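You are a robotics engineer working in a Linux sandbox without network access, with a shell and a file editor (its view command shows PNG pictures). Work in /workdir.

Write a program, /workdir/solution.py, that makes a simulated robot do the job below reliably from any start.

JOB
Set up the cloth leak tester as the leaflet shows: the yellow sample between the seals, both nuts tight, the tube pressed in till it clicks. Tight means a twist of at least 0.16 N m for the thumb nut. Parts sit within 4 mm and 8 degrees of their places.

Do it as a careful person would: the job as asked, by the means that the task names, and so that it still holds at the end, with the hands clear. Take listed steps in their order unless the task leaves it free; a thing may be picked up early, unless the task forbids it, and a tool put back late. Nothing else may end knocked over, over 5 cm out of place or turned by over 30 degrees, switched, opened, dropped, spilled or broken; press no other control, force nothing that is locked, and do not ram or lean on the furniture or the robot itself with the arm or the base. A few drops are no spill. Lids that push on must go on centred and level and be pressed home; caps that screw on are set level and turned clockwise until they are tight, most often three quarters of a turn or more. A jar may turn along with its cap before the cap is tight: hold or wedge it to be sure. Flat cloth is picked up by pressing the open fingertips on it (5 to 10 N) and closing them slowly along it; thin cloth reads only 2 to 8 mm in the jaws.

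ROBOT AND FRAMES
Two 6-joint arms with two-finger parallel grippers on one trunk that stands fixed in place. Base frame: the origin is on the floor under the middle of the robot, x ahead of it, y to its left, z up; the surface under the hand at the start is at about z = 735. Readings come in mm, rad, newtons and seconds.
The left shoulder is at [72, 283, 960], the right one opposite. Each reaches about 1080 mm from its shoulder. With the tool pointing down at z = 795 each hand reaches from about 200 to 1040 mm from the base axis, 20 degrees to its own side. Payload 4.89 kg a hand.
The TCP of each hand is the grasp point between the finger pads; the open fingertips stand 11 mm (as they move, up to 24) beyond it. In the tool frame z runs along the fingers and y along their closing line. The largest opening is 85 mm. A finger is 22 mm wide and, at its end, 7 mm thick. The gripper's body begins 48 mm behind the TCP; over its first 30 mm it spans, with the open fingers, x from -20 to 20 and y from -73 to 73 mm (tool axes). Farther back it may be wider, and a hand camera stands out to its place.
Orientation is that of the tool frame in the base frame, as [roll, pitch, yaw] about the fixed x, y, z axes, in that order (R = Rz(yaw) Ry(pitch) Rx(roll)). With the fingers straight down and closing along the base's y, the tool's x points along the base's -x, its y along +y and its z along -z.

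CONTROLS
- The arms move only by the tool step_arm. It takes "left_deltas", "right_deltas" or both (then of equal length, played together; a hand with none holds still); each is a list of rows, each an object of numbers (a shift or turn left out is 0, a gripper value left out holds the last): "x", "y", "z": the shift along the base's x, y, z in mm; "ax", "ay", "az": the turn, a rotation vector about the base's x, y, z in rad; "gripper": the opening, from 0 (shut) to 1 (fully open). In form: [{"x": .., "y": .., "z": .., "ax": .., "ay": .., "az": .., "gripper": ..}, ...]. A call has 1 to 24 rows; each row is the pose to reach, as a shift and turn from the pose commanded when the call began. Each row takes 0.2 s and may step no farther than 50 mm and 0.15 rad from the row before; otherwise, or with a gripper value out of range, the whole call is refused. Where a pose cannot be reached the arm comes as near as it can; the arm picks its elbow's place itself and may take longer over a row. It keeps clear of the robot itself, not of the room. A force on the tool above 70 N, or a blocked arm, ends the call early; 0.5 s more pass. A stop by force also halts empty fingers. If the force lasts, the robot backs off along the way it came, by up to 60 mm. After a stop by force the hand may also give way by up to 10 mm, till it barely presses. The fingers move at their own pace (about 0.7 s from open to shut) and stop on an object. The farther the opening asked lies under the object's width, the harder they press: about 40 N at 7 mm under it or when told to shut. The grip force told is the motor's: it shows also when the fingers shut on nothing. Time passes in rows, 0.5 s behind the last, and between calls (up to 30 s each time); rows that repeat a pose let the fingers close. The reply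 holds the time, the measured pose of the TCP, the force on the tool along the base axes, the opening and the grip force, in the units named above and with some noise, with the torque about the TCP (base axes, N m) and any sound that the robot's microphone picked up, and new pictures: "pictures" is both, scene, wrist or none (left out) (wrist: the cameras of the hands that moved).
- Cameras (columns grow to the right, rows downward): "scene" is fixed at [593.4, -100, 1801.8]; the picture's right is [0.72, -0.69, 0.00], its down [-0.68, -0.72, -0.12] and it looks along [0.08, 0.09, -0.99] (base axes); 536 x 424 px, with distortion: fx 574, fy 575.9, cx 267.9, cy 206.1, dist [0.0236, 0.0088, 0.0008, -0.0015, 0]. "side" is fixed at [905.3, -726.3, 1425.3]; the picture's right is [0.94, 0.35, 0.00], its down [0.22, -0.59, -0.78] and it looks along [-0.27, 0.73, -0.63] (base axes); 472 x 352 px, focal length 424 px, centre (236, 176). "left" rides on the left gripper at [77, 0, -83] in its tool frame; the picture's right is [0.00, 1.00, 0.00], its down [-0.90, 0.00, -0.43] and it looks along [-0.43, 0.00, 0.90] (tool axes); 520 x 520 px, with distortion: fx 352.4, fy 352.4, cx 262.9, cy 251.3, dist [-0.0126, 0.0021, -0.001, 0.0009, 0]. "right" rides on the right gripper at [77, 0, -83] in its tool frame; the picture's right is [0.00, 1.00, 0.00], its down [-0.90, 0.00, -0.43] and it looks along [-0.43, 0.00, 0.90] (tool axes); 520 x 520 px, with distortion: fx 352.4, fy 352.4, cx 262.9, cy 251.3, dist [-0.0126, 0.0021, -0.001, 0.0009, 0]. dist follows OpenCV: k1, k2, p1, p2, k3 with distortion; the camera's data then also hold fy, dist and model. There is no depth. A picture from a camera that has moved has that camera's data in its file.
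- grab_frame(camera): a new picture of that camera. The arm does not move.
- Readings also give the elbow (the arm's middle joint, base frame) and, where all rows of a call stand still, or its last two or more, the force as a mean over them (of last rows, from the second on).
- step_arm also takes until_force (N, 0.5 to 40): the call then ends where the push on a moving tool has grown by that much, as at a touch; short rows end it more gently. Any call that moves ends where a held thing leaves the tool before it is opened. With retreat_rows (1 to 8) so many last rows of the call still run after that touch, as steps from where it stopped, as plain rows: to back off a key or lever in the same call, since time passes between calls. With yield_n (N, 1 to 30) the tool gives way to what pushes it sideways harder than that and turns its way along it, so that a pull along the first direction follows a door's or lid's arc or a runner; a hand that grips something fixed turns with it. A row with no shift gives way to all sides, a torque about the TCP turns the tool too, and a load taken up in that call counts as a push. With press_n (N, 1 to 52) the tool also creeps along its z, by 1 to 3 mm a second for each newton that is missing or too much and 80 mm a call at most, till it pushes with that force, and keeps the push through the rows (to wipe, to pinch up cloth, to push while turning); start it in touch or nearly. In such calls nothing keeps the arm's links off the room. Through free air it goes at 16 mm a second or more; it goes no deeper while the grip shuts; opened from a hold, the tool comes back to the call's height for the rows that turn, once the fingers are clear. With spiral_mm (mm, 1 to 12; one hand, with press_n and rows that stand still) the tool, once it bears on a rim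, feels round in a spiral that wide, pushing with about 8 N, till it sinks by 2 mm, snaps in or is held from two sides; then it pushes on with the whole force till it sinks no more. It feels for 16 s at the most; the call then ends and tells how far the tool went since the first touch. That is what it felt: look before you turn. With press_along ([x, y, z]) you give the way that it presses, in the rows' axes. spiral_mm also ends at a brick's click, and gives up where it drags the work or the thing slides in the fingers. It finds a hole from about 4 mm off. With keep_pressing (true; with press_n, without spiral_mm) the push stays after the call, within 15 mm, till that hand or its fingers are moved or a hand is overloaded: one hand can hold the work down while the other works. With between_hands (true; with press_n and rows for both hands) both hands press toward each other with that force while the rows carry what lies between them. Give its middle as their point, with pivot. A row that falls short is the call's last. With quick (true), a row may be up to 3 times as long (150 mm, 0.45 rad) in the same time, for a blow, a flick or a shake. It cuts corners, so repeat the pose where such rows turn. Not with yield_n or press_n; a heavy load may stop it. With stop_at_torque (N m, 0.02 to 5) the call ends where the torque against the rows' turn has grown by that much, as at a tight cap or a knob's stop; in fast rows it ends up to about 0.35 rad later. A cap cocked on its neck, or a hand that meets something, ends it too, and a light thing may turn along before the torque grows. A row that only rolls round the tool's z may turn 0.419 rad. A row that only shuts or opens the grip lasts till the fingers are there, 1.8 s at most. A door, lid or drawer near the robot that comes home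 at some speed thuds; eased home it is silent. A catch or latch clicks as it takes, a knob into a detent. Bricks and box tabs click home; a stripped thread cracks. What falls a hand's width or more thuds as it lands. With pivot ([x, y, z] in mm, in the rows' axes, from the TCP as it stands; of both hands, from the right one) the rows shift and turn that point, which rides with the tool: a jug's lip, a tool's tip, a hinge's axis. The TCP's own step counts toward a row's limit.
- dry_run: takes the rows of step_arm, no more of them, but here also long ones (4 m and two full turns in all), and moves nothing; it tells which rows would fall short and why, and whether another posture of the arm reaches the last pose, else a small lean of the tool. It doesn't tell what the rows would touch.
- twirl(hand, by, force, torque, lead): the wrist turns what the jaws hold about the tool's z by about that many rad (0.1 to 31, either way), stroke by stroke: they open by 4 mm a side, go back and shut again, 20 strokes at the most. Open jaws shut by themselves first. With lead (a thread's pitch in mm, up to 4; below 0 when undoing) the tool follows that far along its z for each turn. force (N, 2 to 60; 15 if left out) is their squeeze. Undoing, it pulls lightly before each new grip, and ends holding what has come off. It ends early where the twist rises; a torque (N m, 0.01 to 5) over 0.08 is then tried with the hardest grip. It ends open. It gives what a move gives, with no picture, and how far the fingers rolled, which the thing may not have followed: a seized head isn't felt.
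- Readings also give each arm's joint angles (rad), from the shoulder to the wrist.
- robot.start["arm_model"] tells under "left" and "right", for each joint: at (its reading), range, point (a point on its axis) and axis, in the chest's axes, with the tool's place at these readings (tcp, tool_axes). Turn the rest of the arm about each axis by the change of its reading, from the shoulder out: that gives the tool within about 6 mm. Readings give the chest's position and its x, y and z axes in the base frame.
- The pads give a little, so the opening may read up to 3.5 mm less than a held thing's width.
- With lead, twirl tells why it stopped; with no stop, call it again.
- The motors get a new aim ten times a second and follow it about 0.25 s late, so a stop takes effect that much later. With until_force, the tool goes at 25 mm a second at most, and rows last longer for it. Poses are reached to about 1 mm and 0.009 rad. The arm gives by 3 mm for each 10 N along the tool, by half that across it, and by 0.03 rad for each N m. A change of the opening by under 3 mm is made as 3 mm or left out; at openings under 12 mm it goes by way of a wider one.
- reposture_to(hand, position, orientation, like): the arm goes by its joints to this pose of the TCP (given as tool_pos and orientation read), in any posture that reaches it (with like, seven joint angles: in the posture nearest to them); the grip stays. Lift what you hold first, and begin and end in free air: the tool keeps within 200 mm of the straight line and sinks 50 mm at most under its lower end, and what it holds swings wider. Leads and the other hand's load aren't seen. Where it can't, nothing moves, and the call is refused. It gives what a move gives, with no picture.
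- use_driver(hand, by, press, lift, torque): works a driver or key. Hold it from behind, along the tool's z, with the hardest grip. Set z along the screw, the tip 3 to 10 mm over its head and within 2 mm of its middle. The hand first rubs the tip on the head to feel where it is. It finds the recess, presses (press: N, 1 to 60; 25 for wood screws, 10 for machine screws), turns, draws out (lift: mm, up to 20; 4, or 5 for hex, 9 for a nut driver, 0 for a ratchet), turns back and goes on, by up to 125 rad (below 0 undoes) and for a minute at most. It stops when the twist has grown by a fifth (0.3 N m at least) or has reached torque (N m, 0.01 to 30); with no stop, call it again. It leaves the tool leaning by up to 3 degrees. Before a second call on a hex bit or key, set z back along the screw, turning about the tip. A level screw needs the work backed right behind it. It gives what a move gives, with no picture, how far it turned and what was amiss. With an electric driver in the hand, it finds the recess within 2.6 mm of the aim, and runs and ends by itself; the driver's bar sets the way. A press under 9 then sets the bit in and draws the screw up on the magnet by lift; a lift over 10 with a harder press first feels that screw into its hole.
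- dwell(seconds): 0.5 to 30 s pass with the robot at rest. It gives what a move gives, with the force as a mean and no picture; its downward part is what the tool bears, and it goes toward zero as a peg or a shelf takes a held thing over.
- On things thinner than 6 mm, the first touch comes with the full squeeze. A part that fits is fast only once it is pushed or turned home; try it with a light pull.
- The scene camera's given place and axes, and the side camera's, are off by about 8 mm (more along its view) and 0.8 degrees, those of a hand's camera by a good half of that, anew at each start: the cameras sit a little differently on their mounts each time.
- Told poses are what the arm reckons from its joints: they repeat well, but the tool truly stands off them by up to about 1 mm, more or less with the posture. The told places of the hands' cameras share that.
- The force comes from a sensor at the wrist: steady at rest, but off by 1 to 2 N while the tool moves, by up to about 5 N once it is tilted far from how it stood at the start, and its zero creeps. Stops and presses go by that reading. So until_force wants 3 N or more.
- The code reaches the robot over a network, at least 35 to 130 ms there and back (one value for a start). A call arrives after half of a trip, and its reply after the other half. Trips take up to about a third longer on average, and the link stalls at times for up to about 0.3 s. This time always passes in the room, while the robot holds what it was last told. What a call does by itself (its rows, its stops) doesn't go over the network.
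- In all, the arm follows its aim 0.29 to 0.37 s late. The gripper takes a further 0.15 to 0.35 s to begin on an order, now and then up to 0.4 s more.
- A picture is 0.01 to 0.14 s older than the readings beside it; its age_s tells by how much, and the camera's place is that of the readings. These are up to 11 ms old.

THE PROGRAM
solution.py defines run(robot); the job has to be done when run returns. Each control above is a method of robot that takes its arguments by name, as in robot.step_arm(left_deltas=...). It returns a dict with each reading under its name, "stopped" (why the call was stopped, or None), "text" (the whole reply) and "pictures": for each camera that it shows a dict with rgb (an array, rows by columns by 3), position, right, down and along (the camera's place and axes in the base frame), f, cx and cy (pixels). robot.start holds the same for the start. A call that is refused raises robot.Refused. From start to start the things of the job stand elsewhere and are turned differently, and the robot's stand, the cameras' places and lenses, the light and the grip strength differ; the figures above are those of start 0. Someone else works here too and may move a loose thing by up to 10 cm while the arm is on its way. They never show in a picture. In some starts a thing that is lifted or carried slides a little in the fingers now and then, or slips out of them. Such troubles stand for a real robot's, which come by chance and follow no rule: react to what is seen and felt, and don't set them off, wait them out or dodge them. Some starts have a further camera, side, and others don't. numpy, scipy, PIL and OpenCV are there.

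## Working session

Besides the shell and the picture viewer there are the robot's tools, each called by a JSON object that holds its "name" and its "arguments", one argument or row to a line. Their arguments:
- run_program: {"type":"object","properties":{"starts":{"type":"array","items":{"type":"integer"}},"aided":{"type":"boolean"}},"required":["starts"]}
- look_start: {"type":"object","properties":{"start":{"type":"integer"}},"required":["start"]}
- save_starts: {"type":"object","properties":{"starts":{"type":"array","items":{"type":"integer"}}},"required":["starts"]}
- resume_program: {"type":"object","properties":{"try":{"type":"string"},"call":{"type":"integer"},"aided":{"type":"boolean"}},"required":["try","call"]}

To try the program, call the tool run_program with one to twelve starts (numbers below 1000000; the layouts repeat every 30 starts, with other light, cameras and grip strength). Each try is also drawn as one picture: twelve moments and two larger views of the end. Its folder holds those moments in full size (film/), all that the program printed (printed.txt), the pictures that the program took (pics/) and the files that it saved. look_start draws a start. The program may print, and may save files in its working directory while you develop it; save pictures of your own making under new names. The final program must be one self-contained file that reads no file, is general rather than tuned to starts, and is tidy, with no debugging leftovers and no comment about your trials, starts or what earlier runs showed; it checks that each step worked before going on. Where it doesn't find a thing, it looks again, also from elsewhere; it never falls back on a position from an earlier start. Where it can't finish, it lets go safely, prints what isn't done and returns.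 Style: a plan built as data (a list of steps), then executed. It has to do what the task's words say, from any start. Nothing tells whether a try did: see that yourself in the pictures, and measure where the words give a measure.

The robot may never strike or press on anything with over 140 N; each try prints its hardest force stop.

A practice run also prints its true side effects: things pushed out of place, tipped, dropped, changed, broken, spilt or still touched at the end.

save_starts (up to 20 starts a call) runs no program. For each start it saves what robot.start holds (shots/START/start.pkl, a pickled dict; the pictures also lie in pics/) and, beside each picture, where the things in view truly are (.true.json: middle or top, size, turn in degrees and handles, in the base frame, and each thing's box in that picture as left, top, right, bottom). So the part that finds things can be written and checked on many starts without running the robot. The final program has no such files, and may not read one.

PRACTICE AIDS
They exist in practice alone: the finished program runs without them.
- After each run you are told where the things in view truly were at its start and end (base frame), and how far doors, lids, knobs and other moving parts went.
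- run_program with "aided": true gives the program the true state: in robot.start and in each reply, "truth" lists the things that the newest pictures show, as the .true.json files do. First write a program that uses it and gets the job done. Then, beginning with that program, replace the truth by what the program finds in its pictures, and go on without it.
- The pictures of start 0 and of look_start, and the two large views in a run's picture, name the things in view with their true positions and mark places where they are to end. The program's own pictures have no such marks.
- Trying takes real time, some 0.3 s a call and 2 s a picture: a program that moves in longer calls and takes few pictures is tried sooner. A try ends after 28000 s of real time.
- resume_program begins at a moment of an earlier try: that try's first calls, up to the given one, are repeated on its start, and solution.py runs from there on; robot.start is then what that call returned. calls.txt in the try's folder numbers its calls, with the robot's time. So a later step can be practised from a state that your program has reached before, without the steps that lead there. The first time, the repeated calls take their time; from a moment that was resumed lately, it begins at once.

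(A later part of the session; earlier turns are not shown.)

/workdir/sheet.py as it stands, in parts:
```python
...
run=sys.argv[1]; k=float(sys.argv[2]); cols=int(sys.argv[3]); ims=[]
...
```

```bash
cd /workdir && cat runs/034_start274/solution.py; echo ------; cat runs/033_start275/solution.py; echo -----; head -5 runs/034_start274/calls.txt; grep -n "DROP nut 2" -A12 runs/032_start274/log.txt | cut -c1-170; grep -n "DROP nut 2" -A18 runs/032_start273/log.txt | cut -c1-170
```

```text
import sys; sys.path.insert(0,'/workdir')
import core, harness
from core import *
CASES={'032_start275':(313,8,10),'032_start274':(238,10,12),'032_start273':(303,10,12),'032_start285':(167,3,4)}
def run(robot):
    t=robot.start['t']
    name='032_start285' if t<600 else '032_start274' if t<785 else '032_start275' if t<880 else '032_start273'
    call,a,b=CASES[name]; job=harness.resume(robot,name,call)
    if name.endswith('285'):
        job.arm.load=None; job.world.things.pop('well plate'); job.world.lost['well plate']=job.world.spot(-120,-98,110)
    for step in PLAN[a:b]: job.persist(lambda n: job.carry_out(step))
    job.withdraw()
------
import sys; sys.path.insert(0,'/workdir')
import core, harness
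from core import *
CASES={'032_start275':(313,8,10),'032_start274':(238,10,12),'032_start273':(303,10,12),'032_start285':(167,3,4)}
def run(robot):
    t=robot.start['t']
    name='032_start285' if t<600 else '032_start274' if t<785 else '032_start275' if t<880 else '032_start273'
    call,a,b=CASES[name]; job=harness.resume(robot,name,call)
    if name.endswith('285'):
        job.arm.load=None; job.world.things.pop('well plate'); job.world.lost['well plate']=job.world.spot(-120,-98,110)
    for step in PLAN[a:b]: job.persist(lambda n: job.carry_out(step))
    job.withdraw()
-----
1 5.4 s step_arm
2 9.1 s step_arm
3 13.8 s step_arm
4 14.7 s step_arm
5 17.3 s step_arm
410:   DROP nut 2 at [ 71.1  11.  154.5]
411-229 t745 w1342 15r  g40 d [116.2 114.4  98.7] err [ 0.3 -0.4  0.1] z 921.4 F [-1.2 -0.2 -0.4] w 40.3 0.1  heard: thud
412-!!! Trouble: the nut 2 slipped out of the fingers
413-  -- recover
414-230 t747 w1343 3r  g52 d [0. 0. 0.] err [0. 0. 0.] z 921.4 F [-1.3 -0.1 -0.6] w 52.4 0.1  
415-231 t751 w1345 16r   d [  0.   0. 125.] err [0.  0.1 0.5] z 1046.9 F [-1.  0. -1.] w 52.4 0.1  
416-===== carry_out put nut 2
417-  -- locate put nut 2
418-  -- look_closely put nut 2
419-232 t754 w1347 12r  g85 d [-59.4  -0.4  48.3] err [ 0.3 -0.1 -0.3] z 1094.9 F [-0.5  0.4 -0.5] w 85.1 0.1  
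420-233 t755 w1348 1r {'pictures': 'wrist'}  d [0. 0. 0.] err [-0.1  0.1  0.1] z 1095.0 F [-0.6  0.3 -0.7] w 85.1 0.1  
421-234 t760 w1350 19r  g85 d [ 66.  -18.3   7.1] err [-0.6  0.  -0.2] z 1101.9 F [-0.8  0.3 -0.2] w 85.1 0.1  
422-235 t761 w1351 1r {'pictures': 'wrist'}  d [0. 0. 0.] err [ 0.3 -0.1 -0.1] z 1101.8 F [-1.   0.2 -0.5] w 85.1 0.1  
520:   DROP nut 2 at [164.8 -85.6 105. ]
521-294 t910 w1567 6r  g40 d [ 1.2  6.1 61.8] err [-0.  -0.1  0.3] z 885.8 F [ 0.1  0.5 -0.1] w 40.9 0.0  
522-!!! Trouble: the nut 2 slipped out of the fingers
523-  -- recover
524-295 t912 w1568 3r  g53 d [0. 0. 0.] err [0. 0. 0.] z 885.8 F [-0.1  0.5  0. ] w 52.8 0.1  
525-296 t916 w1571 16r   d [  0.   0. 125.] err [-0.1 -0.2 -0.6] z 1010.2 F [-0.1  0.6  0.1] w 52.8 0.1  
526-===== carry_out put nut 2
527-  -- locate put nut 2
528-  -- look_closely put nut 2
529-297 t919 w1573 11r  g85 d [-38.6 -43.7 -24.2] err [ 0.2 -0.2  0.4] z 986.4 F [0.6 0.6 0.7] w 84.8 0.1  
530-298 t920 w1574 1r {'pictures': 'wrist'}  d [0. 0. 0.] err [-0.1  0.1 -0.1] z 986.3 F [0.7 0.3 0.6] w 84.8 0.0  
531-299 t924 w1577 17r  g85 d [55.1 36.   6.6] err [ 0.6 -0.1 -0. ] z 992.9 F [ 0.7 -0.1  0.6] w 84.8 0.1  
532-300 t925 w1578 1r {'pictures': 'wrist'}  d [0. 0. 0.] err [-0.2  0.   0. ] z 992.9 F [ 0.6 -0.2  0.6] w 84.8 0.1  
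533-301 t929 w1581 17r  g85 d [-14.1  14.8   0.2] err [-0.   0.2  0.1] z 993.2 F [-0.6  0.   0.6] w 84.8 0.0  
534-302 t933 w1584 16r  g85 d [-12.9  11.7  -0.3] err [-0.4  0.1 -0.4] z 992.5 F [ 0.3 -0.6  0.5] w 84.8 0.0  
535-303 t934 w1585 1r {'pictures': 'wrist'}  d [0. 0. 0.] err [ 0.  -0.1  0.1] z 992.6 F [ 0.3 -0.5  0.3] w 84.8 0.1  
536-   found 0.78 [160.7 -96.3   2.4] tilt 1
537-304 t938 w1589 7r  g85 d [  -2.3  -27.2 -129.7] err [ 0.4 -0.1  0.1] z 863.0 F [0.  0.1 1.1] w 84.8 0.0  
538-305 t939 w1590 1r {'pictures': 'wrist'}  d [0. 0. 0.] err [0.  0.1 0.2] z 863.2 F [0.  0.4 0.7] w 84.8 0.0  
```

```bash
cd /workdir && cp runs/034_start274/solution.py resume_solution.py && cp resume_solution.py solution.py && sed -n 228,240p runs/032_start274/calls.txt
```

```text
228 741.0 s step_arm
229 744.9 s step_arm
230 746.8 s step_arm
231 750.7 s step_arm
232 754.0 s step_arm
233 754.9 s step_arm
234 759.6 s step_arm
235 760.6 s step_arm
236 764.8 s step_arm
237 769.0 s step_arm
238 769.9 s step_arm
239 775.4 s step_arm
240 776.4 s step_arm
```

{"name": "resume_program", "arguments": {
  "try": "032_start274",
  "call": 238
}}

```text
start 274: the program ran to its end; ended at 1106 s after 66 calls; force stops 0; side effects: none; picture: runs/036_start274/film.png
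truly, at the start (base frame, mm): drip cup middle [353.0, -45.0, 769.0], turned -151.0 degrees; leg sleeve middle [369.0, -178.0, 773.0], turned 62.0 degrees; leg sleeve middle [344.0, -120.0, 773.0], turned -169.0 degrees; well plate middle [495.0, 130.0, 769.0], turned -90.0 degrees; seal ring middle [600.0, 60.0, 757.0], turned -90.0 degrees; seal ring middle [600.0, 145.0, 757.0], turned -90.0 degrees; cloth sample hoop middle [600.0, 230.0, 758.0], turned -90.0 degrees; clamp plate middle [495.0, -330.0, 766.0], turned -90.0 degrees; funnel middle [623.0, -331.0, 776.0], turned -73.0 degrees; thumb nut middle [385.0, -270.0, 753.0], turned -90.0 degrees; thumb nut middle [385.0, -340.0, 753.0], turned -90.0 degrees; sight tube middle [605.0, -270.0, 821.0], turned -90.0 degrees; tester leaflet middle [776.0, -93.0, 868.0], turned -91.0 degrees; tester base middle [515.0, -100.0, 807.0], turned -90.0 degrees; grey work board middle [495.0, -100.0, 753.0], turned -90.0 degrees
truly, at the end (base frame, mm): drip cup middle [515.0, -100.0, 785.0], turned 179.0 degrees; leg sleeve middle [515.0, -158.0, 789.0], turned 81.0 degrees; leg sleeve middle [514.0, -42.0, 789.0], turned -172.0 degrees; well plate middle [514.0, -100.0, 832.0], turned -90.0 degrees; seal ring middle [515.0, -100.0, 828.0], turned -119.0 degrees; cloth sample hoop middle [514.0, -99.0, 835.0], turned -164.0 degrees; clamp plate middle [515.0, -100.0, 858.0], turned -90.0 degrees; funnel middle [623.0, -331.0, 776.0], turned -73.0 degrees; thumb nut middle [515.0, -42.0, 862.0], turned 168.0 degrees; thumb nut middle [515.0, -158.0, 862.0], turned 154.0 degrees; sight tube middle [605.0, -270.0, 821.0], turned -90.0 degrees
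```

```bash
cd /workdir && export OMP_NUM_THREADS=1 && grep -E "=====|!!!|found|follow|seated|twirl|-- " runs/036_start274/log.txt | cut -c1-200; cp core.py core_v8.py; cp core.py solution.py; (timeout 500 python3 fake.py 0 3 9 18 25 2>&1 | tail -8)
```

```text
===== carry_out put nut 2
  -- locate put nut 2
  -- look_closely put nut 2
   found 0.86 [168.5  54.7   7.3] tilt 180
   follow nut 2 0.86 [168.3  54.7   7.7] tilt 180
  -- set_down
  -- review
   follow nut 2 0.78 [   0.3 -121.2   16.4] tilt 90
   seated nut 2 0.81 [8.5 0.6]
===== carry_out tighten nut 2
   seated nut 2 0.79 [8.4 0.8]
56 t992 w271 twirl {'hand': 'right', 'by': 30.787608005179976, 'force': 15, 'torque': 0.27, 'lead': 1.25}  d [0. 0. 0.] err [-0.4 -0.5 -2.6] z 888.0 F [-0.9  0.1 -0.2] w 43.9 0.1  fingers rolled: 18.8
   seated nut 2 0.74 [5.4 0.2]
59 t1058 w376 twirl {'hand': 'right', 'by': 30.787608005179976, 'force': 15, 'torque': 0.27, 'lead': 1.25}  d [0. 0. 0.] err [-0.8 -0.4 -2.6] z 884.4 F [-1.1  0.7  0.1] w 43.9 0.1  fingers rolled: 15.
   seated nut 2 0.74 [1.9 0.2]
62 t1098 w451 twirl {'hand': 'right', 'by': 15.70618832689016, 'force': 15, 'torque': 0.27, 'lead': 1.25}  d [0. 0. 0.] err [ 0.   0.2 -1.1] z 882.5 F [-1.   0.1  0.2] w 43.6 0.0 STOP the twist at the
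   seated nut 2 0.67 [0.4 0.1]
   seated nut 2 0.71 [0.4 0.3]
0 [4, 10] rrrrrrrrrrrrrrrr t475 [5]
3 [4, 10] rrrrlllrrrrrrrrr t547 [5, 7]
9 [4, 10] rrrrrrrrrrrrrrrr t479 [5]
18 [4, 10] rrrrrrrrrrrrrrrr t488 [5]
25 [4, 10] rrrrlllllllllllr t544 [5, 7]
```

{"name": "run_program", "arguments": {
  "starts": [301,303,308,309,311,312,315,318,321,325,334,343]
}}

```text
start 301: the program ran to its end; ended at 1086 s after 313 calls; force stops 0; side effects: none; picture: runs/037_start301/film.png
truly, at the start (base frame, mm): drip cup middle [574.0, -559.0, 769.0], turned -138.0 degrees; leg sleeve middle [651.0, -210.0, 744.0], turned 95.0 degrees; leg sleeve middle [500.0, -346.0, 773.0], turned 26.0 degrees; well plate middle [445.0, -320.0, 769.0], turned -90.0 degrees; seal ring middle [550.0, -390.0, 757.0], turned -90.0 degrees; seal ring middle [550.0, -305.0, 757.0], turned -90.0 degrees; cloth sample hoop middle [550.0, -220.0, 758.0], turned -90.0 degrees; clamp plate middle [445.0, -780.0, 766.0], turned -90.0 degrees; funnel middle [533.0, -896.0, 776.0], turned 103.0 degrees; thumb nut middle [335.0, -720.0, 753.0], turned -90.0 degrees; thumb nut middle [320.0, -791.0, 753.0], turned 46.0 degrees; sight tube middle [555.0, -720.0, 821.0], turned -90.0 degrees
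truly, at the end (base frame, mm): drip cup middle [466.0, -550.0, 785.0], turned -108.0 degrees; leg sleeve middle [465.0, -608.0, 789.0], turned -38.0 degrees; leg sleeve middle [465.0, -491.0, 789.0], turned 9.0 degrees; well plate middle [465.0, -550.0, 832.0], turned -90.0 degrees; seal ring middle [464.0, -549.0, 843.0], turned -59.0 degrees; seal ring middle [464.0, -550.0, 828.0], turned -118.0 degrees; cloth sample hoop middle [463.0, -550.0, 835.0], turned -164.0 degrees; clamp plate middle [465.0, -549.0, 858.0], turned -89.0 degrees; funnel middle [465.0, -550.0, 1013.0], turned 88.0 degrees; thumb nut middle [465.0, -492.0, 862.0], turned -178.0 degrees; thumb nut middle [465.0, -608.0, 862.0], turned -98.0 degrees; sight tube middle [465.0, -549.0, 930.0], turned -8.0 degrees
Trouble: the tube slipped out of the fingers

start 303: the program ran to its end; ended at 1123 s after 324 calls; force stops 0; side effects: none; picture: runs/037_start303/film.png
truly, at the start (base frame, mm): drip cup middle [712.0, -70.0, 769.0], turned -52.0 degrees; leg sleeve middle [581.0, 101.0, 773.0], turned -7.0 degrees; leg sleeve middle [518.0, 64.0, 773.0], turned -116.0 degrees; well plate middle [647.0, 124.0, 769.0], turned -45.0 degrees; seal ring middle [771.0, 148.0, 757.0], turned -45.0 degrees; seal ring middle [711.0, 209.0, 757.0], turned -45.0 degrees; cloth sample hoop middle [651.0, 269.0, 758.0], turned -45.0 degrees; clamp plate middle [972.0, -202.0, 766.0], turned -45.0 degrees; funnel middle [923.0, -352.0, 776.0], turned -52.0 degrees; thumb nut middle [834.0, -238.0, 753.0], turned 87.0 degrees; thumb nut middle [902.0, -286.0, 753.0], turned -45.0 degrees; sight tube middle [1008.0, -81.0, 821.0], turned -45.0 degrees; tester base middle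 [824.0, -25.0, 807.0], turned -45.0 degrees; tester leaflet middle [1017.0, 146.0, 868.0], turned -45.0 degrees; grey work board middle [810.0, -39.0, 753.0], turned -45.0 degrees
truly, at the end (base frame, mm): drip cup middle [823.0, -25.0, 785.0], turned -22.0 degrees; leg sleeve middle [782.0, 16.0, 789.0], turned -53.0 degrees; leg sleeve middle [865.0, -66.0, 789.0], turned 170.0 degrees; well plate middle [824.0, -25.0, 832.0], turned -45.0 degrees; seal ring middle [824.0, -25.0, 843.0], turned -75.0 degrees; seal ring middle [824.0, -25.0, 828.0], turned -75.0 degrees; cloth sample hoop middle [824.0, -25.0, 835.0], turned -15.0 degrees; clamp plate middle [824.0, -26.0, 858.0], turned -45.0 degrees; funnel middle [823.0, -26.0, 1013.0], turned -52.0 degrees; thumb nut middle [782.0, 16.0, 862.0], turned -41.0 degrees; thumb nut middle [865.0, -66.0, 862.0], turned 170.0 degrees; sight tube middle [824.0, -26.0, 930.0], turned -60.0 degrees

start 308: the program ran to its end; ended at 1058 s after 287 calls; force stops 0; side effects: none; picture: runs/037_start308/film.png
truly, at the start (base frame, mm): drip cup middle [311.0, -255.0, 764.0], turned -8.0 degrees; leg sleeve middle [436.0, -333.0, 773.0], turned 12.0 degrees; leg sleeve middle [357.0, -114.0, 773.0], turned 109.0 degrees; well plate middle [495.0, -270.0, 769.0], turned -90.0 degrees; seal ring middle [600.0, -340.0, 757.0], turned -90.0 degrees; seal ring middle [600.0, -255.0, 757.0], turned -90.0 degrees; cloth sample hoop middle [600.0, -170.0, 758.0], turned -90.0 degrees; clamp plate middle [495.0, -730.0, 766.0], turned -90.0 degrees; funnel middle [606.0, -859.0, 776.0], turned -13.0 degrees; thumb nut middle [385.0, -670.0, 753.0], turned -90.0 degrees; thumb nut middle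 [390.0, -730.0, 753.0], turned -23.0 degrees; sight tube middle [605.0, -670.0, 821.0], turned -90.0 degrees
truly, at the end (base frame, mm): drip cup middle [515.0, -500.0, 785.0], turned -99.0 degrees; leg sleeve middle [515.0, -442.0, 789.0], turned -6.0 degrees; leg sleeve middle [515.0, -558.0, 789.0], turned 35.0 degrees; well plate middle [515.0, -500.0, 832.0], turned -90.0 degrees; seal ring middle [515.0, -500.0, 828.0], turned -120.0 degrees; seal ring middle [514.0, -500.0, 843.0], turned -118.0 degrees; cloth sample hoop middle [516.0, -500.0, 835.0], turned -165.0 degrees; clamp plate middle [516.0, -500.0, 858.0], turned -90.0 degrees; funnel middle [516.0, -501.0, 1013.0], turned 47.0 degrees; thumb nut middle [515.0, -442.0, 862.0], turned 136.0 degrees; thumb nut middle [515.0, -558.0, 862.0], turned -169.0 degrees; sight tube middle [516.0, -500.0, 930.0], turned -90.0 degrees

start 309: the program ran to its end; ended at 1081 s after 311 calls; force stops 0; side effects: none; picture: runs/037_start309/film.png
truly, at the start (base frame, mm): drip cup middle [657.0, -260.0, 769.0], turned -23.0 degrees; leg sleeve middle [738.0, -287.0, 773.0], turned 160.0 degrees; leg sleeve middle [535.0, -134.0, 773.0], turned -5.0 degrees; well plate middle [647.0, -18.0, 769.0], turned -45.0 degrees; seal ring middle [771.0, 7.0, 757.0], turned -45.0 degrees; seal ring middle [711.0, 67.0, 757.0], turned -45.0 degrees; cloth sample hoop middle [651.0, 127.0, 758.0], turned -45.0 degrees; clamp plate middle [972.0, -343.0, 766.0], turned -45.0 degrees; funnel middle [1114.0, -307.0, 776.0], turned 70.0 degrees; thumb nut middle [842.0, -368.0, 753.0], turned -66.0 degrees; thumb nut middle [902.0, -411.0, 753.0], turned -134.0 degrees; sight tube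 middle [1008.0, -223.0, 821.0], turned -45.0 degrees; grey work board middle [810.0, -180.0, 753.0], turned -45.0 degrees; tester base middle [824.0, -166.0, 807.0], turned -45.0 degrees; tester leaflet middle [976.0, 50.0, 868.0], turned -45.0 degrees
truly, at the end (base frame, mm): drip cup middle [824.0, -166.0, 785.0], turned 21.0 degrees; leg sleeve middle [864.0, -208.0, 789.0], turned 145.0 degrees; leg sleeve middle [783.0, -125.0, 789.0], turned 39.0 degrees; well plate middle [824.0, -166.0, 832.0], turned -45.0 degrees; seal ring middle [824.0, -166.0, 843.0], turned -75.0 degrees; seal ring middle [825.0, -167.0, 828.0], turned -31.0 degrees; cloth sample hoop middle [825.0, -166.0, 835.0], turned -121.0 degrees; clamp plate middle [824.0, -167.0, 858.0], turned -45.0 degrees; funnel middle [823.0, -166.0, 1013.0], turned 25.0 degrees; thumb nut middle [783.0, -125.0, 862.0], turned 162.0 degrees; thumb nut middle [865.0, -207.0, 862.0], turned 80.0 degrees; sight tube middle [824.0, -167.0, 930.0], turned -75.0 degrees

start 311: the program ran to its end; ended at 1286 s after 390 calls; force stops 0; side effects: none; picture: runs/037_start311/film.png
truly, at the start (base frame, mm): drip cup middle [320.0, -536.0, 769.0], turned -14.0 degrees; leg sleeve middle [266.0, -202.0, 762.0], turned 14.0 degrees; leg sleeve middle [354.0, -452.0, 773.0], turned -24.0 degrees; well plate middle [445.0, -320.0, 769.0], turned -90.0 degrees; seal ring middle [550.0, -390.0, 757.0], turned -90.0 degrees; seal ring middle [550.0, -305.0, 757.0], turned -90.0 degrees; cloth sample hoop middle [550.0, -220.0, 758.0], turned -90.0 degrees; clamp plate middle [445.0, -780.0, 766.0], turned -90.0 degrees; funnel middle [478.0, -907.0, 776.0], turned -32.0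 degrees; thumb nut middle [321.0, -729.0, 753.0], turned 45.0 degrees; thumb nut middle [335.0, -790.0, 753.0], turned -90.0 degrees; sight tube middle [555.0, -720.0, 821.0], turned -90.0 degrees
truly, at the end (base frame, mm): drip cup middle [465.0, -550.0, 785.0], turned 32.0 degrees; leg sleeve middle [464.0, -492.0, 789.0], turned 4.0 degrees; leg sleeve middle [464.0, -609.0, 789.0], turned -41.0 degrees; well plate middle [465.0, -551.0, 832.0], turned -90.0 degrees; seal ring middle [465.0, -552.0, 843.0], turned -115.0 degrees; seal ring middle [465.0, -551.0, 828.0], turned -45.0 degrees; cloth sample hoop middle [465.0, -551.0, 835.0], turned -165.0 degrees; clamp plate middle [465.0, -551.0, 858.0], turned -90.0 degrees; funnel middle [464.0, -551.0, 1013.0], turned -73.0 degrees; thumb nut middle [465.0, -608.0, 862.0], turned -116.0 degrees; thumb nut middle [465.0, -492.0, 862.0], turned 120.0 degrees; sight tube middle [465.0, -551.0, 930.0], turned -60.0 degrees
Trouble: the nut 1 slipped out of the fingers
Trouble: the nut 2 is not where it was

start 312: the program ran to its end; ended at 1011 s after 286 calls; force stops 0; side effects: none; picture: runs/037_start312/film.png
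truly, at the start (base frame, mm): drip cup middle [615.0, -176.0, 764.0], turned 155.0 degrees; leg sleeve middle [541.0, -40.0, 773.0], turned 110.0 degrees; leg sleeve middle [629.0, -93.0, 773.0], turned -48.0 degrees; well plate middle [682.0, 18.0, 769.0], turned -45.0 degrees; seal ring middle [806.0, 42.0, 757.0], turned -45.0 degrees; seal ring middle [746.0, 103.0, 757.0], turned -45.0 degrees; cloth sample hoop middle [686.0, 163.0, 758.0], turned -45.0 degrees; clamp plate middle [1008.0, -308.0, 766.0], turned -45.0 degrees; funnel middle [1119.0, -308.0, 776.0], turned -62.0 degrees; thumb nut middle [887.0, -343.0, 753.0], turned -45.0 degrees; thumb nut middle [937.0, -392.0, 753.0], turned -45.0 degrees; sight tube middle [1043.0, -187.0, 821.0], turned -45.0 degrees; grey work board middle [845.0, -145.0, 753.0], turned -45.0 degrees; tester base middle [859.0, -131.0, 807.0], turned -45.0 degrees
truly, at the end (base frame, mm): drip cup middle [860.0, -131.0, 785.0], turned -144.0 degrees; leg sleeve middle [818.0, -90.0, 789.0], turned 66.0 degrees; leg sleeve middle [900.0, -172.0, 789.0], turned 10.0 degrees; well plate middle [860.0, -131.0, 832.0], turned -45.0 degrees; seal ring middle [859.0, -131.0, 843.0], turned -75.0 degrees; seal ring middle [860.0, -131.0, 828.0], turned -75.0 degrees; cloth sample hoop middle [860.0, -131.0, 835.0], turned -120.0 degrees; clamp plate middle [859.0, -130.0, 858.0], turned -45.0 degrees; funnel middle [858.0, -131.0, 1013.0], turned -17.0 degrees; thumb nut middle [900.0, -172.0, 862.0], turned 140.0 degrees; thumb nut middle [818.0, -90.0, 862.0], turned -177.0 degrees; sight tube middle [859.0, -130.0, 930.0], turned -76.0 degrees
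truly, parts that move: door turns from 0 (shut) to 100 (open) degrees: 0 at the start, 0 to 0 on the way, 0 at the end

start 315: the program ran to its end; ended at 1032 s after 287 calls; force stops 0; side effects: none; picture: runs/037_start315/film.png
truly, at the start (base frame, mm): drip cup middle [318.0, -646.0, 769.0], turned -97.0 degrees; leg sleeve middle [503.0, -419.0, 773.0], turned -79.0 degrees; leg sleeve middle [310.0, -207.0, 773.0], turned -95.0 degrees; well plate middle [445.0, -320.0, 769.0], turned -90.0 degrees; seal ring middle [550.0, -390.0, 757.0], turned -90.0 degrees; seal ring middle [550.0, -305.0, 757.0], turned -90.0 degrees; cloth sample hoop middle [550.0, -220.0, 758.0], turned -90.0 degrees; clamp plate middle [445.0, -780.0, 766.0], turned -90.0 degrees; funnel middle [603.0, -873.0, 776.0], turned 178.0 degrees; thumb nut middle [335.0, -720.0, 753.0], turned -90.0 degrees; thumb nut middle [332.0, -774.0, 753.0], turned -141.0 degrees; sight tube middle [555.0, -720.0, 821.0], turned -90.0 degrees
truly, at the end (base frame, mm): drip cup middle [466.0, -550.0, 785.0], turned -36.0 degrees; leg sleeve middle [465.0, -491.0, 789.0], turned -96.0 degrees; leg sleeve middle [465.0, -608.0, 789.0], turned -111.0 degrees; well plate middle [466.0, -550.0, 832.0], turned -90.0 degrees; seal ring middle [466.0, -551.0, 843.0], turned -119.0 degrees; seal ring middle [465.0, -551.0, 828.0], turned -120.0 degrees; cloth sample hoop middle [465.0, -551.0, 835.0], turned -165.0 degrees; clamp plate middle [465.0, -550.0, 858.0], turned -90.0 degrees; funnel middle [464.0, -551.0, 1013.0], turned 148.0 degrees; thumb nut middle [465.0, -492.0, 862.0], turned 136.0 degrees; thumb nut middle [465.0, -608.0, 862.0], turned 62.0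 degrees; sight tube middle [465.0, -550.0, 930.0], turned -59.0 degrees

start 318: the program ran to its end; ended at 1019 s after 281 calls; force stops 0; side effects: none; picture: runs/037_start318/film.png
truly, at the start (base frame, mm): drip cup middle [431.0, -21.0, 769.0], turned -143.0 degrees; leg sleeve middle [595.0, 243.0, 744.0], turned 55.0 degrees; leg sleeve middle [676.0, -174.0, 773.0], turned -86.0 degrees; well plate middle [647.0, -18.0, 769.0], turned -45.0 degrees; seal ring middle [771.0, 7.0, 757.0], turned -45.0 degrees; seal ring middle [711.0, 67.0, 757.0], turned -45.0 degrees; cloth sample hoop middle [651.0, 127.0, 758.0], turned -45.0 degrees; clamp plate middle [972.0, -343.0, 766.0], turned -45.0 degrees; funnel middle [1119.0, -330.0, 776.0], turned 127.0 degrees; thumb nut middle [837.0, -368.0, 753.0], turned -132.0 degrees; thumb nut middle [902.0, -428.0, 753.0], turned -45.0 degrees; sight tube middle [1008.0, -223.0, 821.0], turned -45.0 degrees; grey work board middle [810.0, -180.0, 753.0], turned -45.0 degrees; tester base middle [824.0, -166.0, 807.0], turned -45.0 degrees
truly, at the end (base frame, mm): drip cup middle [824.0, -166.0, 785.0], turned -113.0 degrees; leg sleeve middle [865.0, -207.0, 789.0], turned -8.0 degrees; leg sleeve middle [783.0, -125.0, 789.0], turned -115.0 degrees; well plate middle [824.0, -166.0, 832.0], turned -46.0 degrees; seal ring middle [824.0, -167.0, 843.0], turned -60.0 degrees; seal ring middle [824.0, -166.0, 828.0], turned -76.0 degrees; cloth sample hoop middle [824.0, -166.0, 835.0], turned -150.0 degrees; clamp plate middle [824.0, -166.0, 858.0], turned -45.0 degrees; funnel middle [823.0, -165.0, 1013.0], turned 97.0 degrees; thumb nut middle [783.0, -125.0, 862.0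], turned 80.0 degrees; thumb nut middle [865.0, -207.0, 862.0], turned -146.0 degrees; sight tube middle [824.0, -166.0, 930.0], turned -76.0 degrees
truly, parts that move: door lever turns from 0 (shut) to 40 (open) degrees: -0 at the start, -0 to -0 on the way, -0 at the end; door turns from 0 (shut) to 100 (open) degrees: 0 at the start, 0 to 0 on the way, 0 at the end

start 321: the program ran to its end; ended at 1211 s after 351 calls; force stops 0; side effects: none; picture: runs/037_start321/film.png
truly, at the start (base frame, mm): drip cup middle [252.0, 134.0, 769.0], turned 110.0 degrees; leg sleeve middle [277.0, 257.0, 773.0], turned -156.0 degrees; leg sleeve middle [357.0, 31.0, 773.0], turned 123.0 degrees; well plate middle [395.0, 130.0, 769.0], turned -90.0 degrees; seal ring middle [500.0, 60.0, 757.0], turned -90.0 degrees; seal ring middle [500.0, 145.0, 757.0], turned -90.0 degrees; cloth sample hoop middle [500.0, 230.0, 758.0], turned -90.0 degrees; clamp plate middle [395.0, -330.0, 766.0], turned -90.0 degrees; funnel middle [542.0, -400.0, 776.0], turned 63.0 degrees; thumb nut middle [285.0, -270.0, 753.0], turned -90.0 degrees; thumb nut middle [285.0, -340.0, 753.0], turned -90.0 degrees; sight tube middle [505.0, -270.0, 821.0], turned -90.0 degrees; tester leaflet middle [670.0, -100.0, 868.0], turned -90.0 degrees; tester base middle [415.0, -100.0, 807.0], turned -90.0 degrees; grey work board middle [395.0, -100.0, 753.0], turned -90.0 degrees
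truly, at the end (base frame, mm): drip cup middle [414.0, -100.0, 785.0], turned 94.0 degrees; leg sleeve middle [415.0, -157.0, 789.0], turned -155.0 degrees; leg sleeve middle [414.0, -41.0, 789.0], turned 104.0 degrees; well plate middle [414.0, -99.0, 832.0], turned -90.0 degrees; seal ring middle [414.0, -100.0, 843.0], turned -120.0 degrees; seal ring middle [414.0, -101.0, 828.0], turned -120.0 degrees; cloth sample hoop middle [415.0, -100.0, 835.0], turned -165.0 degrees; clamp plate middle [414.0, -100.0, 858.0], turned -90.0 degrees; funnel middle [413.0, -100.0, 1013.0], turned 139.0 degrees; thumb nut middle [414.0, -42.0, 862.0], turned -179.0 degrees; thumb nut middle [415.0, -158.0, 862.0], turned -175.0 degrees; sight tube middle [414.0, -100.0, 930.0], turned -75.0 degrees; tester base middle [415.0, -100.0, 807.0], turned -90.0 degrees
Trouble: the nut 1 is not between the fingers

start 325: the program ran to its end; ended at 1145 s after 319 calls; force stops 0; side effects: none; picture: runs/037_start325/film.png
truly, at the start (base frame, mm): drip cup middle [591.0, 78.0, 769.0], turned 101.0 degrees; leg sleeve middle [735.0, -62.0, 773.0], turned -117.0 degrees; leg sleeve middle [706.0, 3.0, 773.0], turned -148.0 degrees; well plate middle [612.0, 230.0, 769.0], turned -45.0 degrees; seal ring middle [735.0, 255.0, 757.0], turned -45.0 degrees; seal ring middle [675.0, 315.0, 757.0], turned -45.0 degrees; cloth sample hoop middle [615.0, 375.0, 758.0], turned -45.0 degrees; clamp plate middle [937.0, -95.0, 766.0], turned -45.0 degrees; funnel middle [1061.0, -73.0, 776.0], turned 30.0 degrees; thumb nut middle [793.0, -136.0, 753.0], turned -9.0 degrees; thumb nut middle [852.0, -185.0, 753.0], turned -72.0 degrees; sight tube middle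 [972.0, 25.0, 821.0], turned -45.0 degrees; tester leaflet middle [951.0, 285.0, 868.0], turned -45.0 degrees; grey work board middle [774.0, 67.0, 753.0], turned -45.0 degrees; tester base middle [788.0, 81.0, 807.0], turned -45.0 degrees
truly, at the end (base frame, mm): drip cup middle [788.0, 81.0, 785.0], turned 131.0 degrees; leg sleeve middle [829.0, 40.0, 789.0], turned 180.0 degrees; leg sleeve middle [747.0, 122.0, 789.0], turned -178.0 degrees; well plate middle [789.0, 82.0, 832.0], turned -45.0 degrees; seal ring middle [788.0, 81.0, 843.0], turned -75.0 degrees; seal ring middle [789.0, 81.0, 828.0], turned -75.0 degrees; cloth sample hoop middle [789.0, 82.0, 835.0], turned -120.0 degrees; clamp plate middle [788.0, 81.0, 858.0], turned -45.0 degrees; funnel middle [787.0, 81.0, 1013.0], turned 15.0 degrees; thumb nut middle [747.0, 122.0, 862.0], turned -146.0 degrees; thumb nut middle [830.0, 40.0, 862.0], turned 110.0 degrees; sight tube middle [788.0, 81.0, 930.0], turned -75.0 degrees

start 334: the program ran to its end; ended at 993 s after 285 calls; force stops 0; side effects: none; picture: runs/037_start334/film.png
truly, at the start (base frame, mm): drip cup middle [353.0, -45.0, 769.0], turned -151.0 degrees; leg sleeve middle [369.0, -178.0, 773.0], turned 62.0 degrees; leg sleeve middle [344.0, -120.0, 773.0], turned -169.0 degrees; well plate middle [495.0, 130.0, 769.0], turned -90.0 degrees; seal ring middle [600.0, 60.0, 757.0], turned -90.0 degrees; seal ring middle [600.0, 145.0, 757.0], turned -90.0 degrees; cloth sample hoop middle [600.0, 230.0, 758.0], turned -90.0 degrees; clamp plate middle [495.0, -330.0, 766.0], turned -90.0 degrees; funnel middle [623.0, -331.0, 776.0], turned -73.0 degrees; thumb nut middle [385.0, -270.0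, 753.0], turned -90.0 degrees; thumb nut middle [385.0, -340.0, 753.0], turned -90.0 degrees; sight tube middle [605.0, -270.0, 821.0], turned -90.0 degrees; tester leaflet middle [776.0, -93.0, 868.0], turned -91.0 degrees; tester base middle [515.0, -100.0, 807.0], turned -90.0 degrees; grey work board middle [495.0, -100.0, 753.0], turned -90.0 degrees
truly, at the end (base frame, mm): drip cup middle [514.0, -100.0, 785.0], turned 179.0 degrees; leg sleeve middle [515.0, -158.0, 789.0], turned 80.0 degrees; leg sleeve middle [515.0, -42.0, 789.0], turned 161.0 degrees; well plate middle [515.0, -100.0, 832.0], turned -90.0 degrees; seal ring middle [515.0, -99.0, 828.0], turned -120.0 degrees; seal ring middle [516.0, -99.0, 843.0], turned -60.0 degrees; cloth sample hoop middle [516.0, -99.0, 835.0], turned -165.0 degrees; clamp plate middle [515.0, -100.0, 858.0], turned -90.0 degrees; funnel middle [514.0, -100.0, 1013.0], turned -75.0 degrees; thumb nut middle [515.0, -42.0, 862.0], turned 88.0 degrees; thumb nut middle [515.0, -158.0, 862.0], turned 125.0 degrees; sight tube middle [515.0, -100.0, 930.0], turned -60.0 degrees

start 343: the program ran to its end; ended at 1083 s after 306 calls; force stops 0; side effects: none; picture: runs/037_start343/film.png
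truly, at the start (base frame, mm): drip cup middle [448.0, 7.0, 769.0], turned 18.0 degrees; leg sleeve middle [453.0, -75.0, 762.0], turned -99.0 degrees; leg sleeve middle [544.0, -127.0, 773.0], turned 22.0 degrees; well plate middle [612.0, 18.0, 769.0], turned -45.0 degrees; seal ring middle [735.0, 42.0, 757.0], turned -45.0 degrees; seal ring middle [675.0, 103.0, 757.0], turned -45.0 degrees; cloth sample hoop middle [615.0, 163.0, 758.0], turned -45.0 degrees; clamp plate middle [937.0, -308.0, 766.0], turned -45.0 degrees; funnel middle [1102.0, -279.0, 776.0], turned -92.0 degrees; thumb nut middle [832.0, -335.0, 753.0], turned 145.0 degrees; thumb nut middle [866.0, -392.0, 753.0], turned -45.0 degrees; sight tube middle [972.0, -187.0, 821.0], turned -45.0 degrees
truly, at the end (base frame, mm): drip cup middle [788.0, -131.0, 785.0], turned 18.0 degrees; leg sleeve middle [829.0, -172.0, 789.0], turned -132.0 degrees; leg sleeve middle [747.0, -91.0, 789.0], turned -23.0 degrees; well plate middle [789.0, -131.0, 832.0], turned -45.0 degrees; seal ring middle [789.0, -131.0, 843.0], turned -60.0 degrees; seal ring middle [788.0, -130.0, 828.0], turned -75.0 degrees; cloth sample hoop middle [789.0, -131.0, 835.0], turned -120.0 degrees; clamp plate middle [788.0, -131.0, 858.0], turned -45.0 degrees; funnel middle [787.0, -130.0, 1013.0], turned -135.0 degrees; thumb nut middle [747.0, -90.0, 862.0], turned 14.0 degrees; thumb nut middle [829.0, -172.0, 862.0], turned -176.0 degrees; sight tube middle [788.0, -131.0, 930.0], turned -15.0 degrees
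truly, parts that move: door turns from 0 (shut) to 100 (open) degrees: 0 at the start, 0 to 0 on the way, 0 at the end
```

```bash
cd /workdir && for r in runs/037_*; do echo $r: $(cat $r/printed.txt | tr '\n' '|'); done; ls runs/037_start321 runs/037_start321/film; ls runs/037_start321/pics | grep -c png; ls runs/037_start321/pics | grep png | tr '\n' ' '; cat sheet.py
```

```text
runs/037_start301: Trouble: the tube slipped out of the fingers|
runs/037_start303:
runs/037_start308:
runs/037_start309:
runs/037_start311: Trouble: the nut 1 slipped out of the fingers|Trouble: the nut 2 is not where it was|
runs/037_start312:
runs/037_start315:
runs/037_start318:
runs/037_start321: Trouble: the nut 1 is not between the fingers|
runs/037_start325:
runs/037_start334:
runs/037_start343:
runs/037_start321:
calls.txt
film
film.png
pics
printed.txt
solution.py

runs/037_start321/film:
00_0s.png
01_29s.png
02_98s.png
03_142s.png
04_196s.png
05_249s.png
06_349s.png
07_430s.png
08_533s.png
09_660s.png
10_1087s.png
11_1211s.png
131
000_left.png 000_right.png 000_scene.png 000_side.png 006_right.png 008_right.png 011_right.png 013_right.png 016_right.png 019_right.png 021_right.png 024_right.png 029_right.png 033_right.png 036_right.png 040_right.png 043_right.png 045_right.png 048_right.png 050_right.png 054_right.png 057_right.png 061_right.png 065_right.png 067_right.png 071_right.png 074_right.png 076_right.png 080_right.png 082_right.png 084_right.png 088_right.png 091_right.png 094_right.png 098_right.png 101_right.png 103_right.png 107_right.png 111_right.png 113_right.png 117_right.png 121_right.png 125_right.png 127_right.png 129_right.png 133_right.png 135_right.png 138_right.png 141_right.png 145_right.png 148_right.png 151_right.png 155_right.png 158_right.png 160_right.png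 162_right.png 166_right.png 169_right.png 171_right.png 176_right.png 179_right.png 182_right.png 185_right.png 187_right.png 191_right.png 194_right.png 197_right.png 203_right.png 205_right.png 207_right.png 212_right.png 215_right.png 217_right.png 221_right.png 224_right.png 226_right.png 230_right.png 233_right.png 236_right.png 241_right.png 243_right.png 245_right.png 249_right.png 253_right.png 255_right.png 261_right.png 263_right.png 265_right.png 270_right.png 272_right.png 274_right.png 278_right.png 281_right.png 284_right.png 289_right.png 291_right.png 295_right.png 299_right.png 302_right.png 304_right.png 307_right.png 309_right.png 312_right.png 315_right.png 317_right.png 322_right.png 324_right.png 328_right.png 332_right.png 335_right.png 337_right.png 339_right.png 343_right.png 345_right.png 347_right.png 349_right.png 353_right.png 356_right.png 358_right.png 363_right.png 365_right.png 372_right.png 374_right.png 376_right.png 379_right.png 382_right.png 384_right.png 390_right.png 392_right.png 394_right.png 398_right.png import sys,cv2,numpy as np,glob
run=sys.argv[1]; k=float(sys.argv[2]); cols=int(sys.argv[3]); ims=[]
for a in sys.argv[4:]:
    r,n=a.split(':') if ':' in a else (run,a)
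    im=cv2.imread(glob.glob(f'/workdir/runs/{r}/pics/{int(n):03d}_*.png')[0]); im=cv2.resize(im,None,fx=k,fy=k,interpolation=cv2.INTER_AREA)
    cv2.putText(im,a,(3,14),0,.5,(0,255,255),1); ims.append(im)
while len(ims)%cols: ims.append(0*ims[0])
cv2.imwrite('/workdir/v/a.png',np.vstack([np.hstack(ims[r:r+cols]) for r in range(0,len(ims),cols)]))
```

View /workdir/runs/037_start321/film.png

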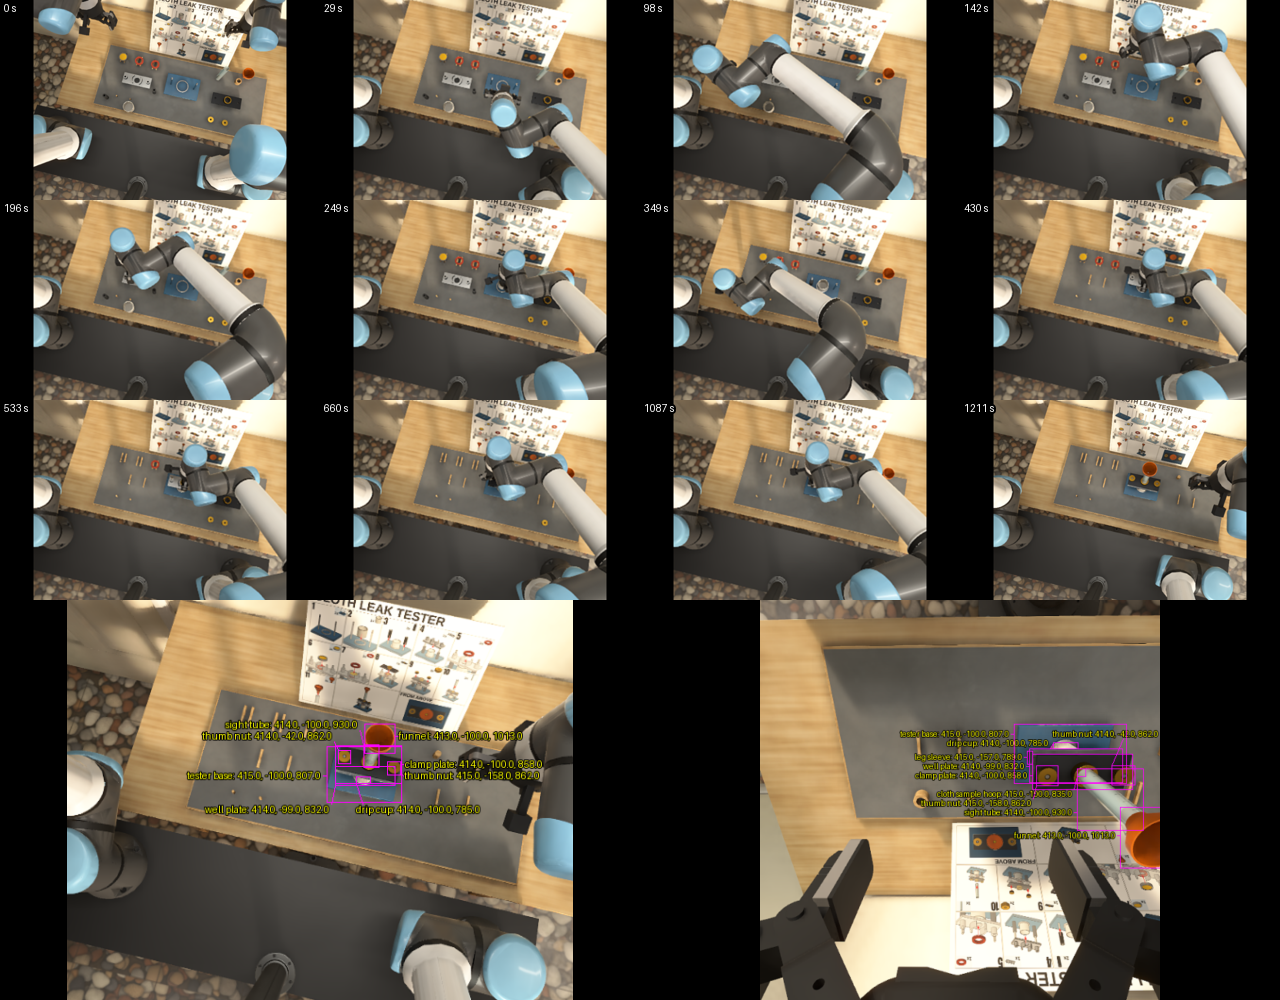

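```bash
cd /workdir && python3 sheet.py 037_start321 0.55 6 233 236 241 243 245 249 253 255 261 263 265 270 272 274 278 281 284 289 291 295 299 302 304 307
```

```text
(no output)
```

View /workdir/v/a.png

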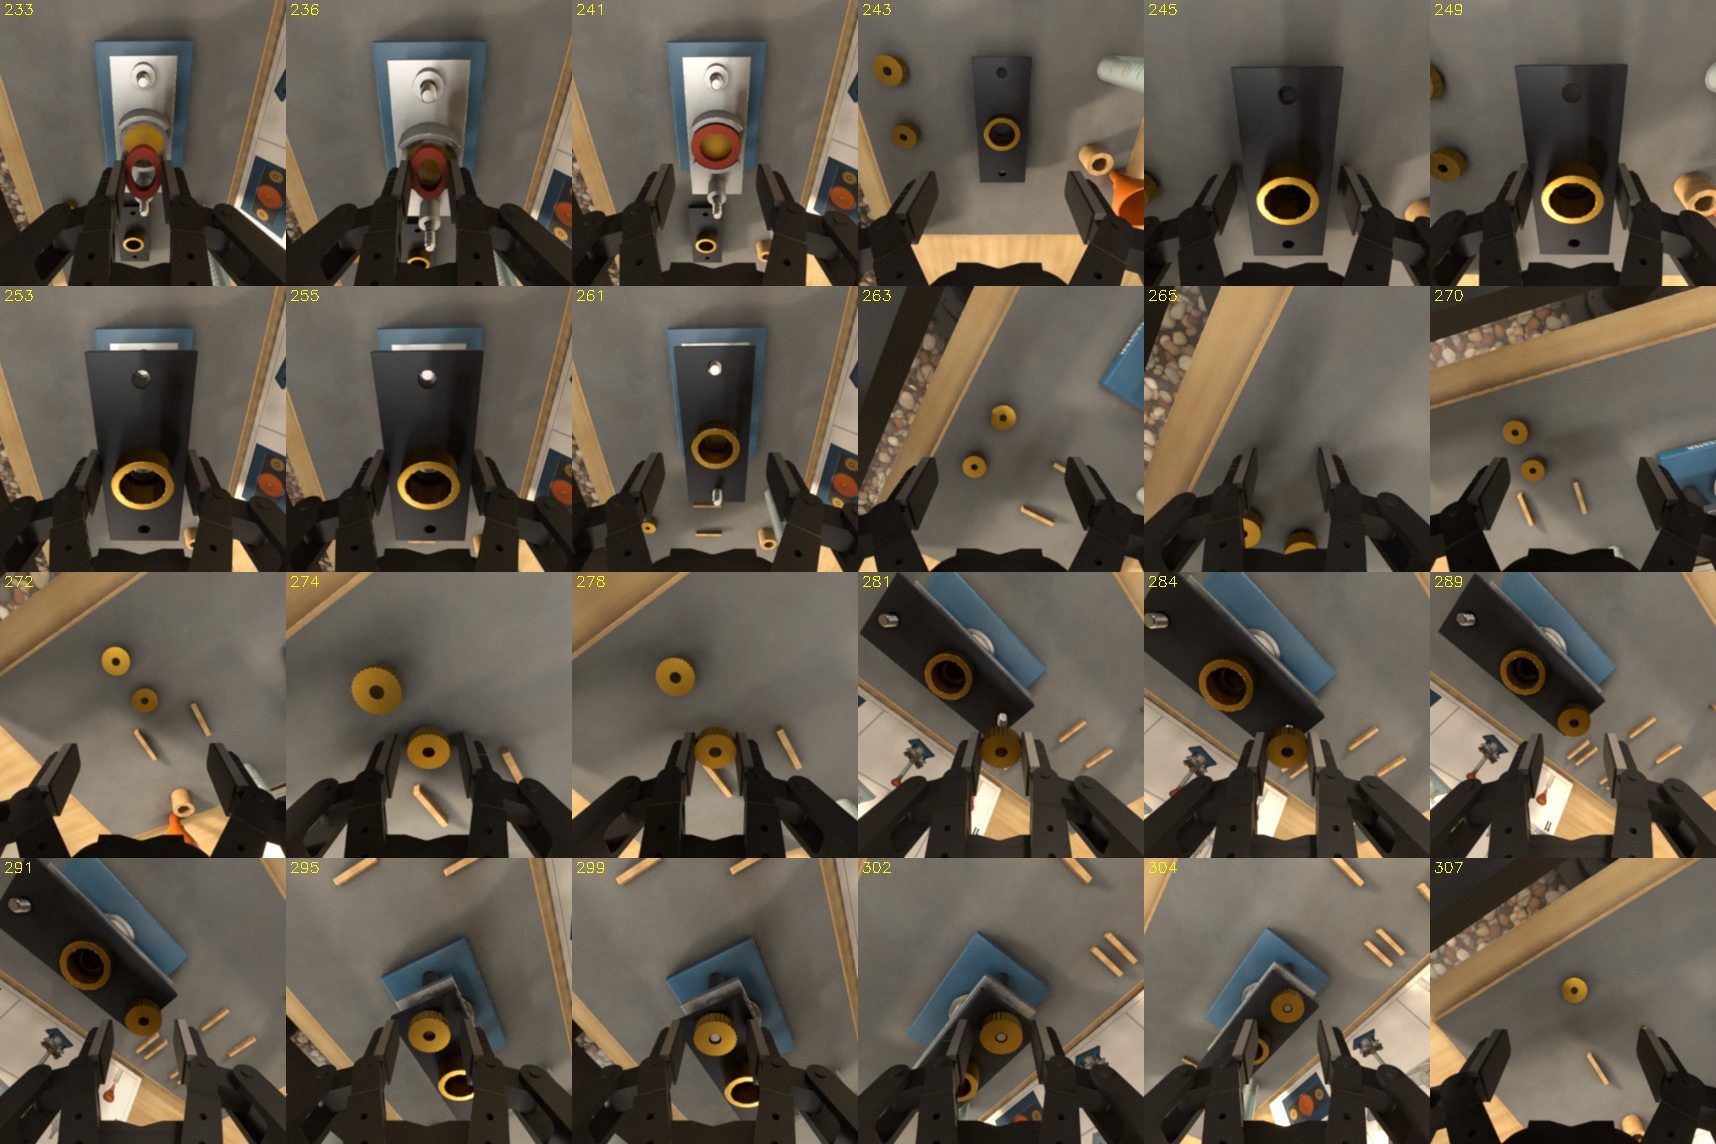

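```bash
cd /workdir && ls runs/037_start311/pics | grep png | tr '\n' ' ' | sed 's/_right.png//g'; python3 - <<'EOF'
import glob,os,subprocess
n=[int(os.path.basename(f)[:3]) for f in sorted(glob.glob('runs/037_start311/pics/*_right.png'))]
n=[str(a) for a in n if a>205][:48]
subprocess.run(['python3','sheet.py','037_start311','0.42','8',*n])
EOF
```

```text
000_left.png 000 000_scene.png 000_side.png 007 010 012 015 018 020 023 026 029 033 036 041 045 047 054 056 059 063 068 070 079 081 084 087 091 093 101 104 106 109 113 115 122 125 127 132 135 138 142 153 155 158 161 163 167 171 173 176 186 188 192 194 196 200 204 206 212 215 217 221 224 227 232 234 236 241 244 246 251 254 256 259 262 264 268 271 274 276 278 285 287 290 292 295 298 301 303 307 309 313 317 321 323 325 329 331 334 337 339 341 343 345 348 350 352 355 358 361 363 368 370 374 378 381 383 385 389 391 393 395 399 402 404 409 411 418 421 423 426 430 432 435 438 441 
```

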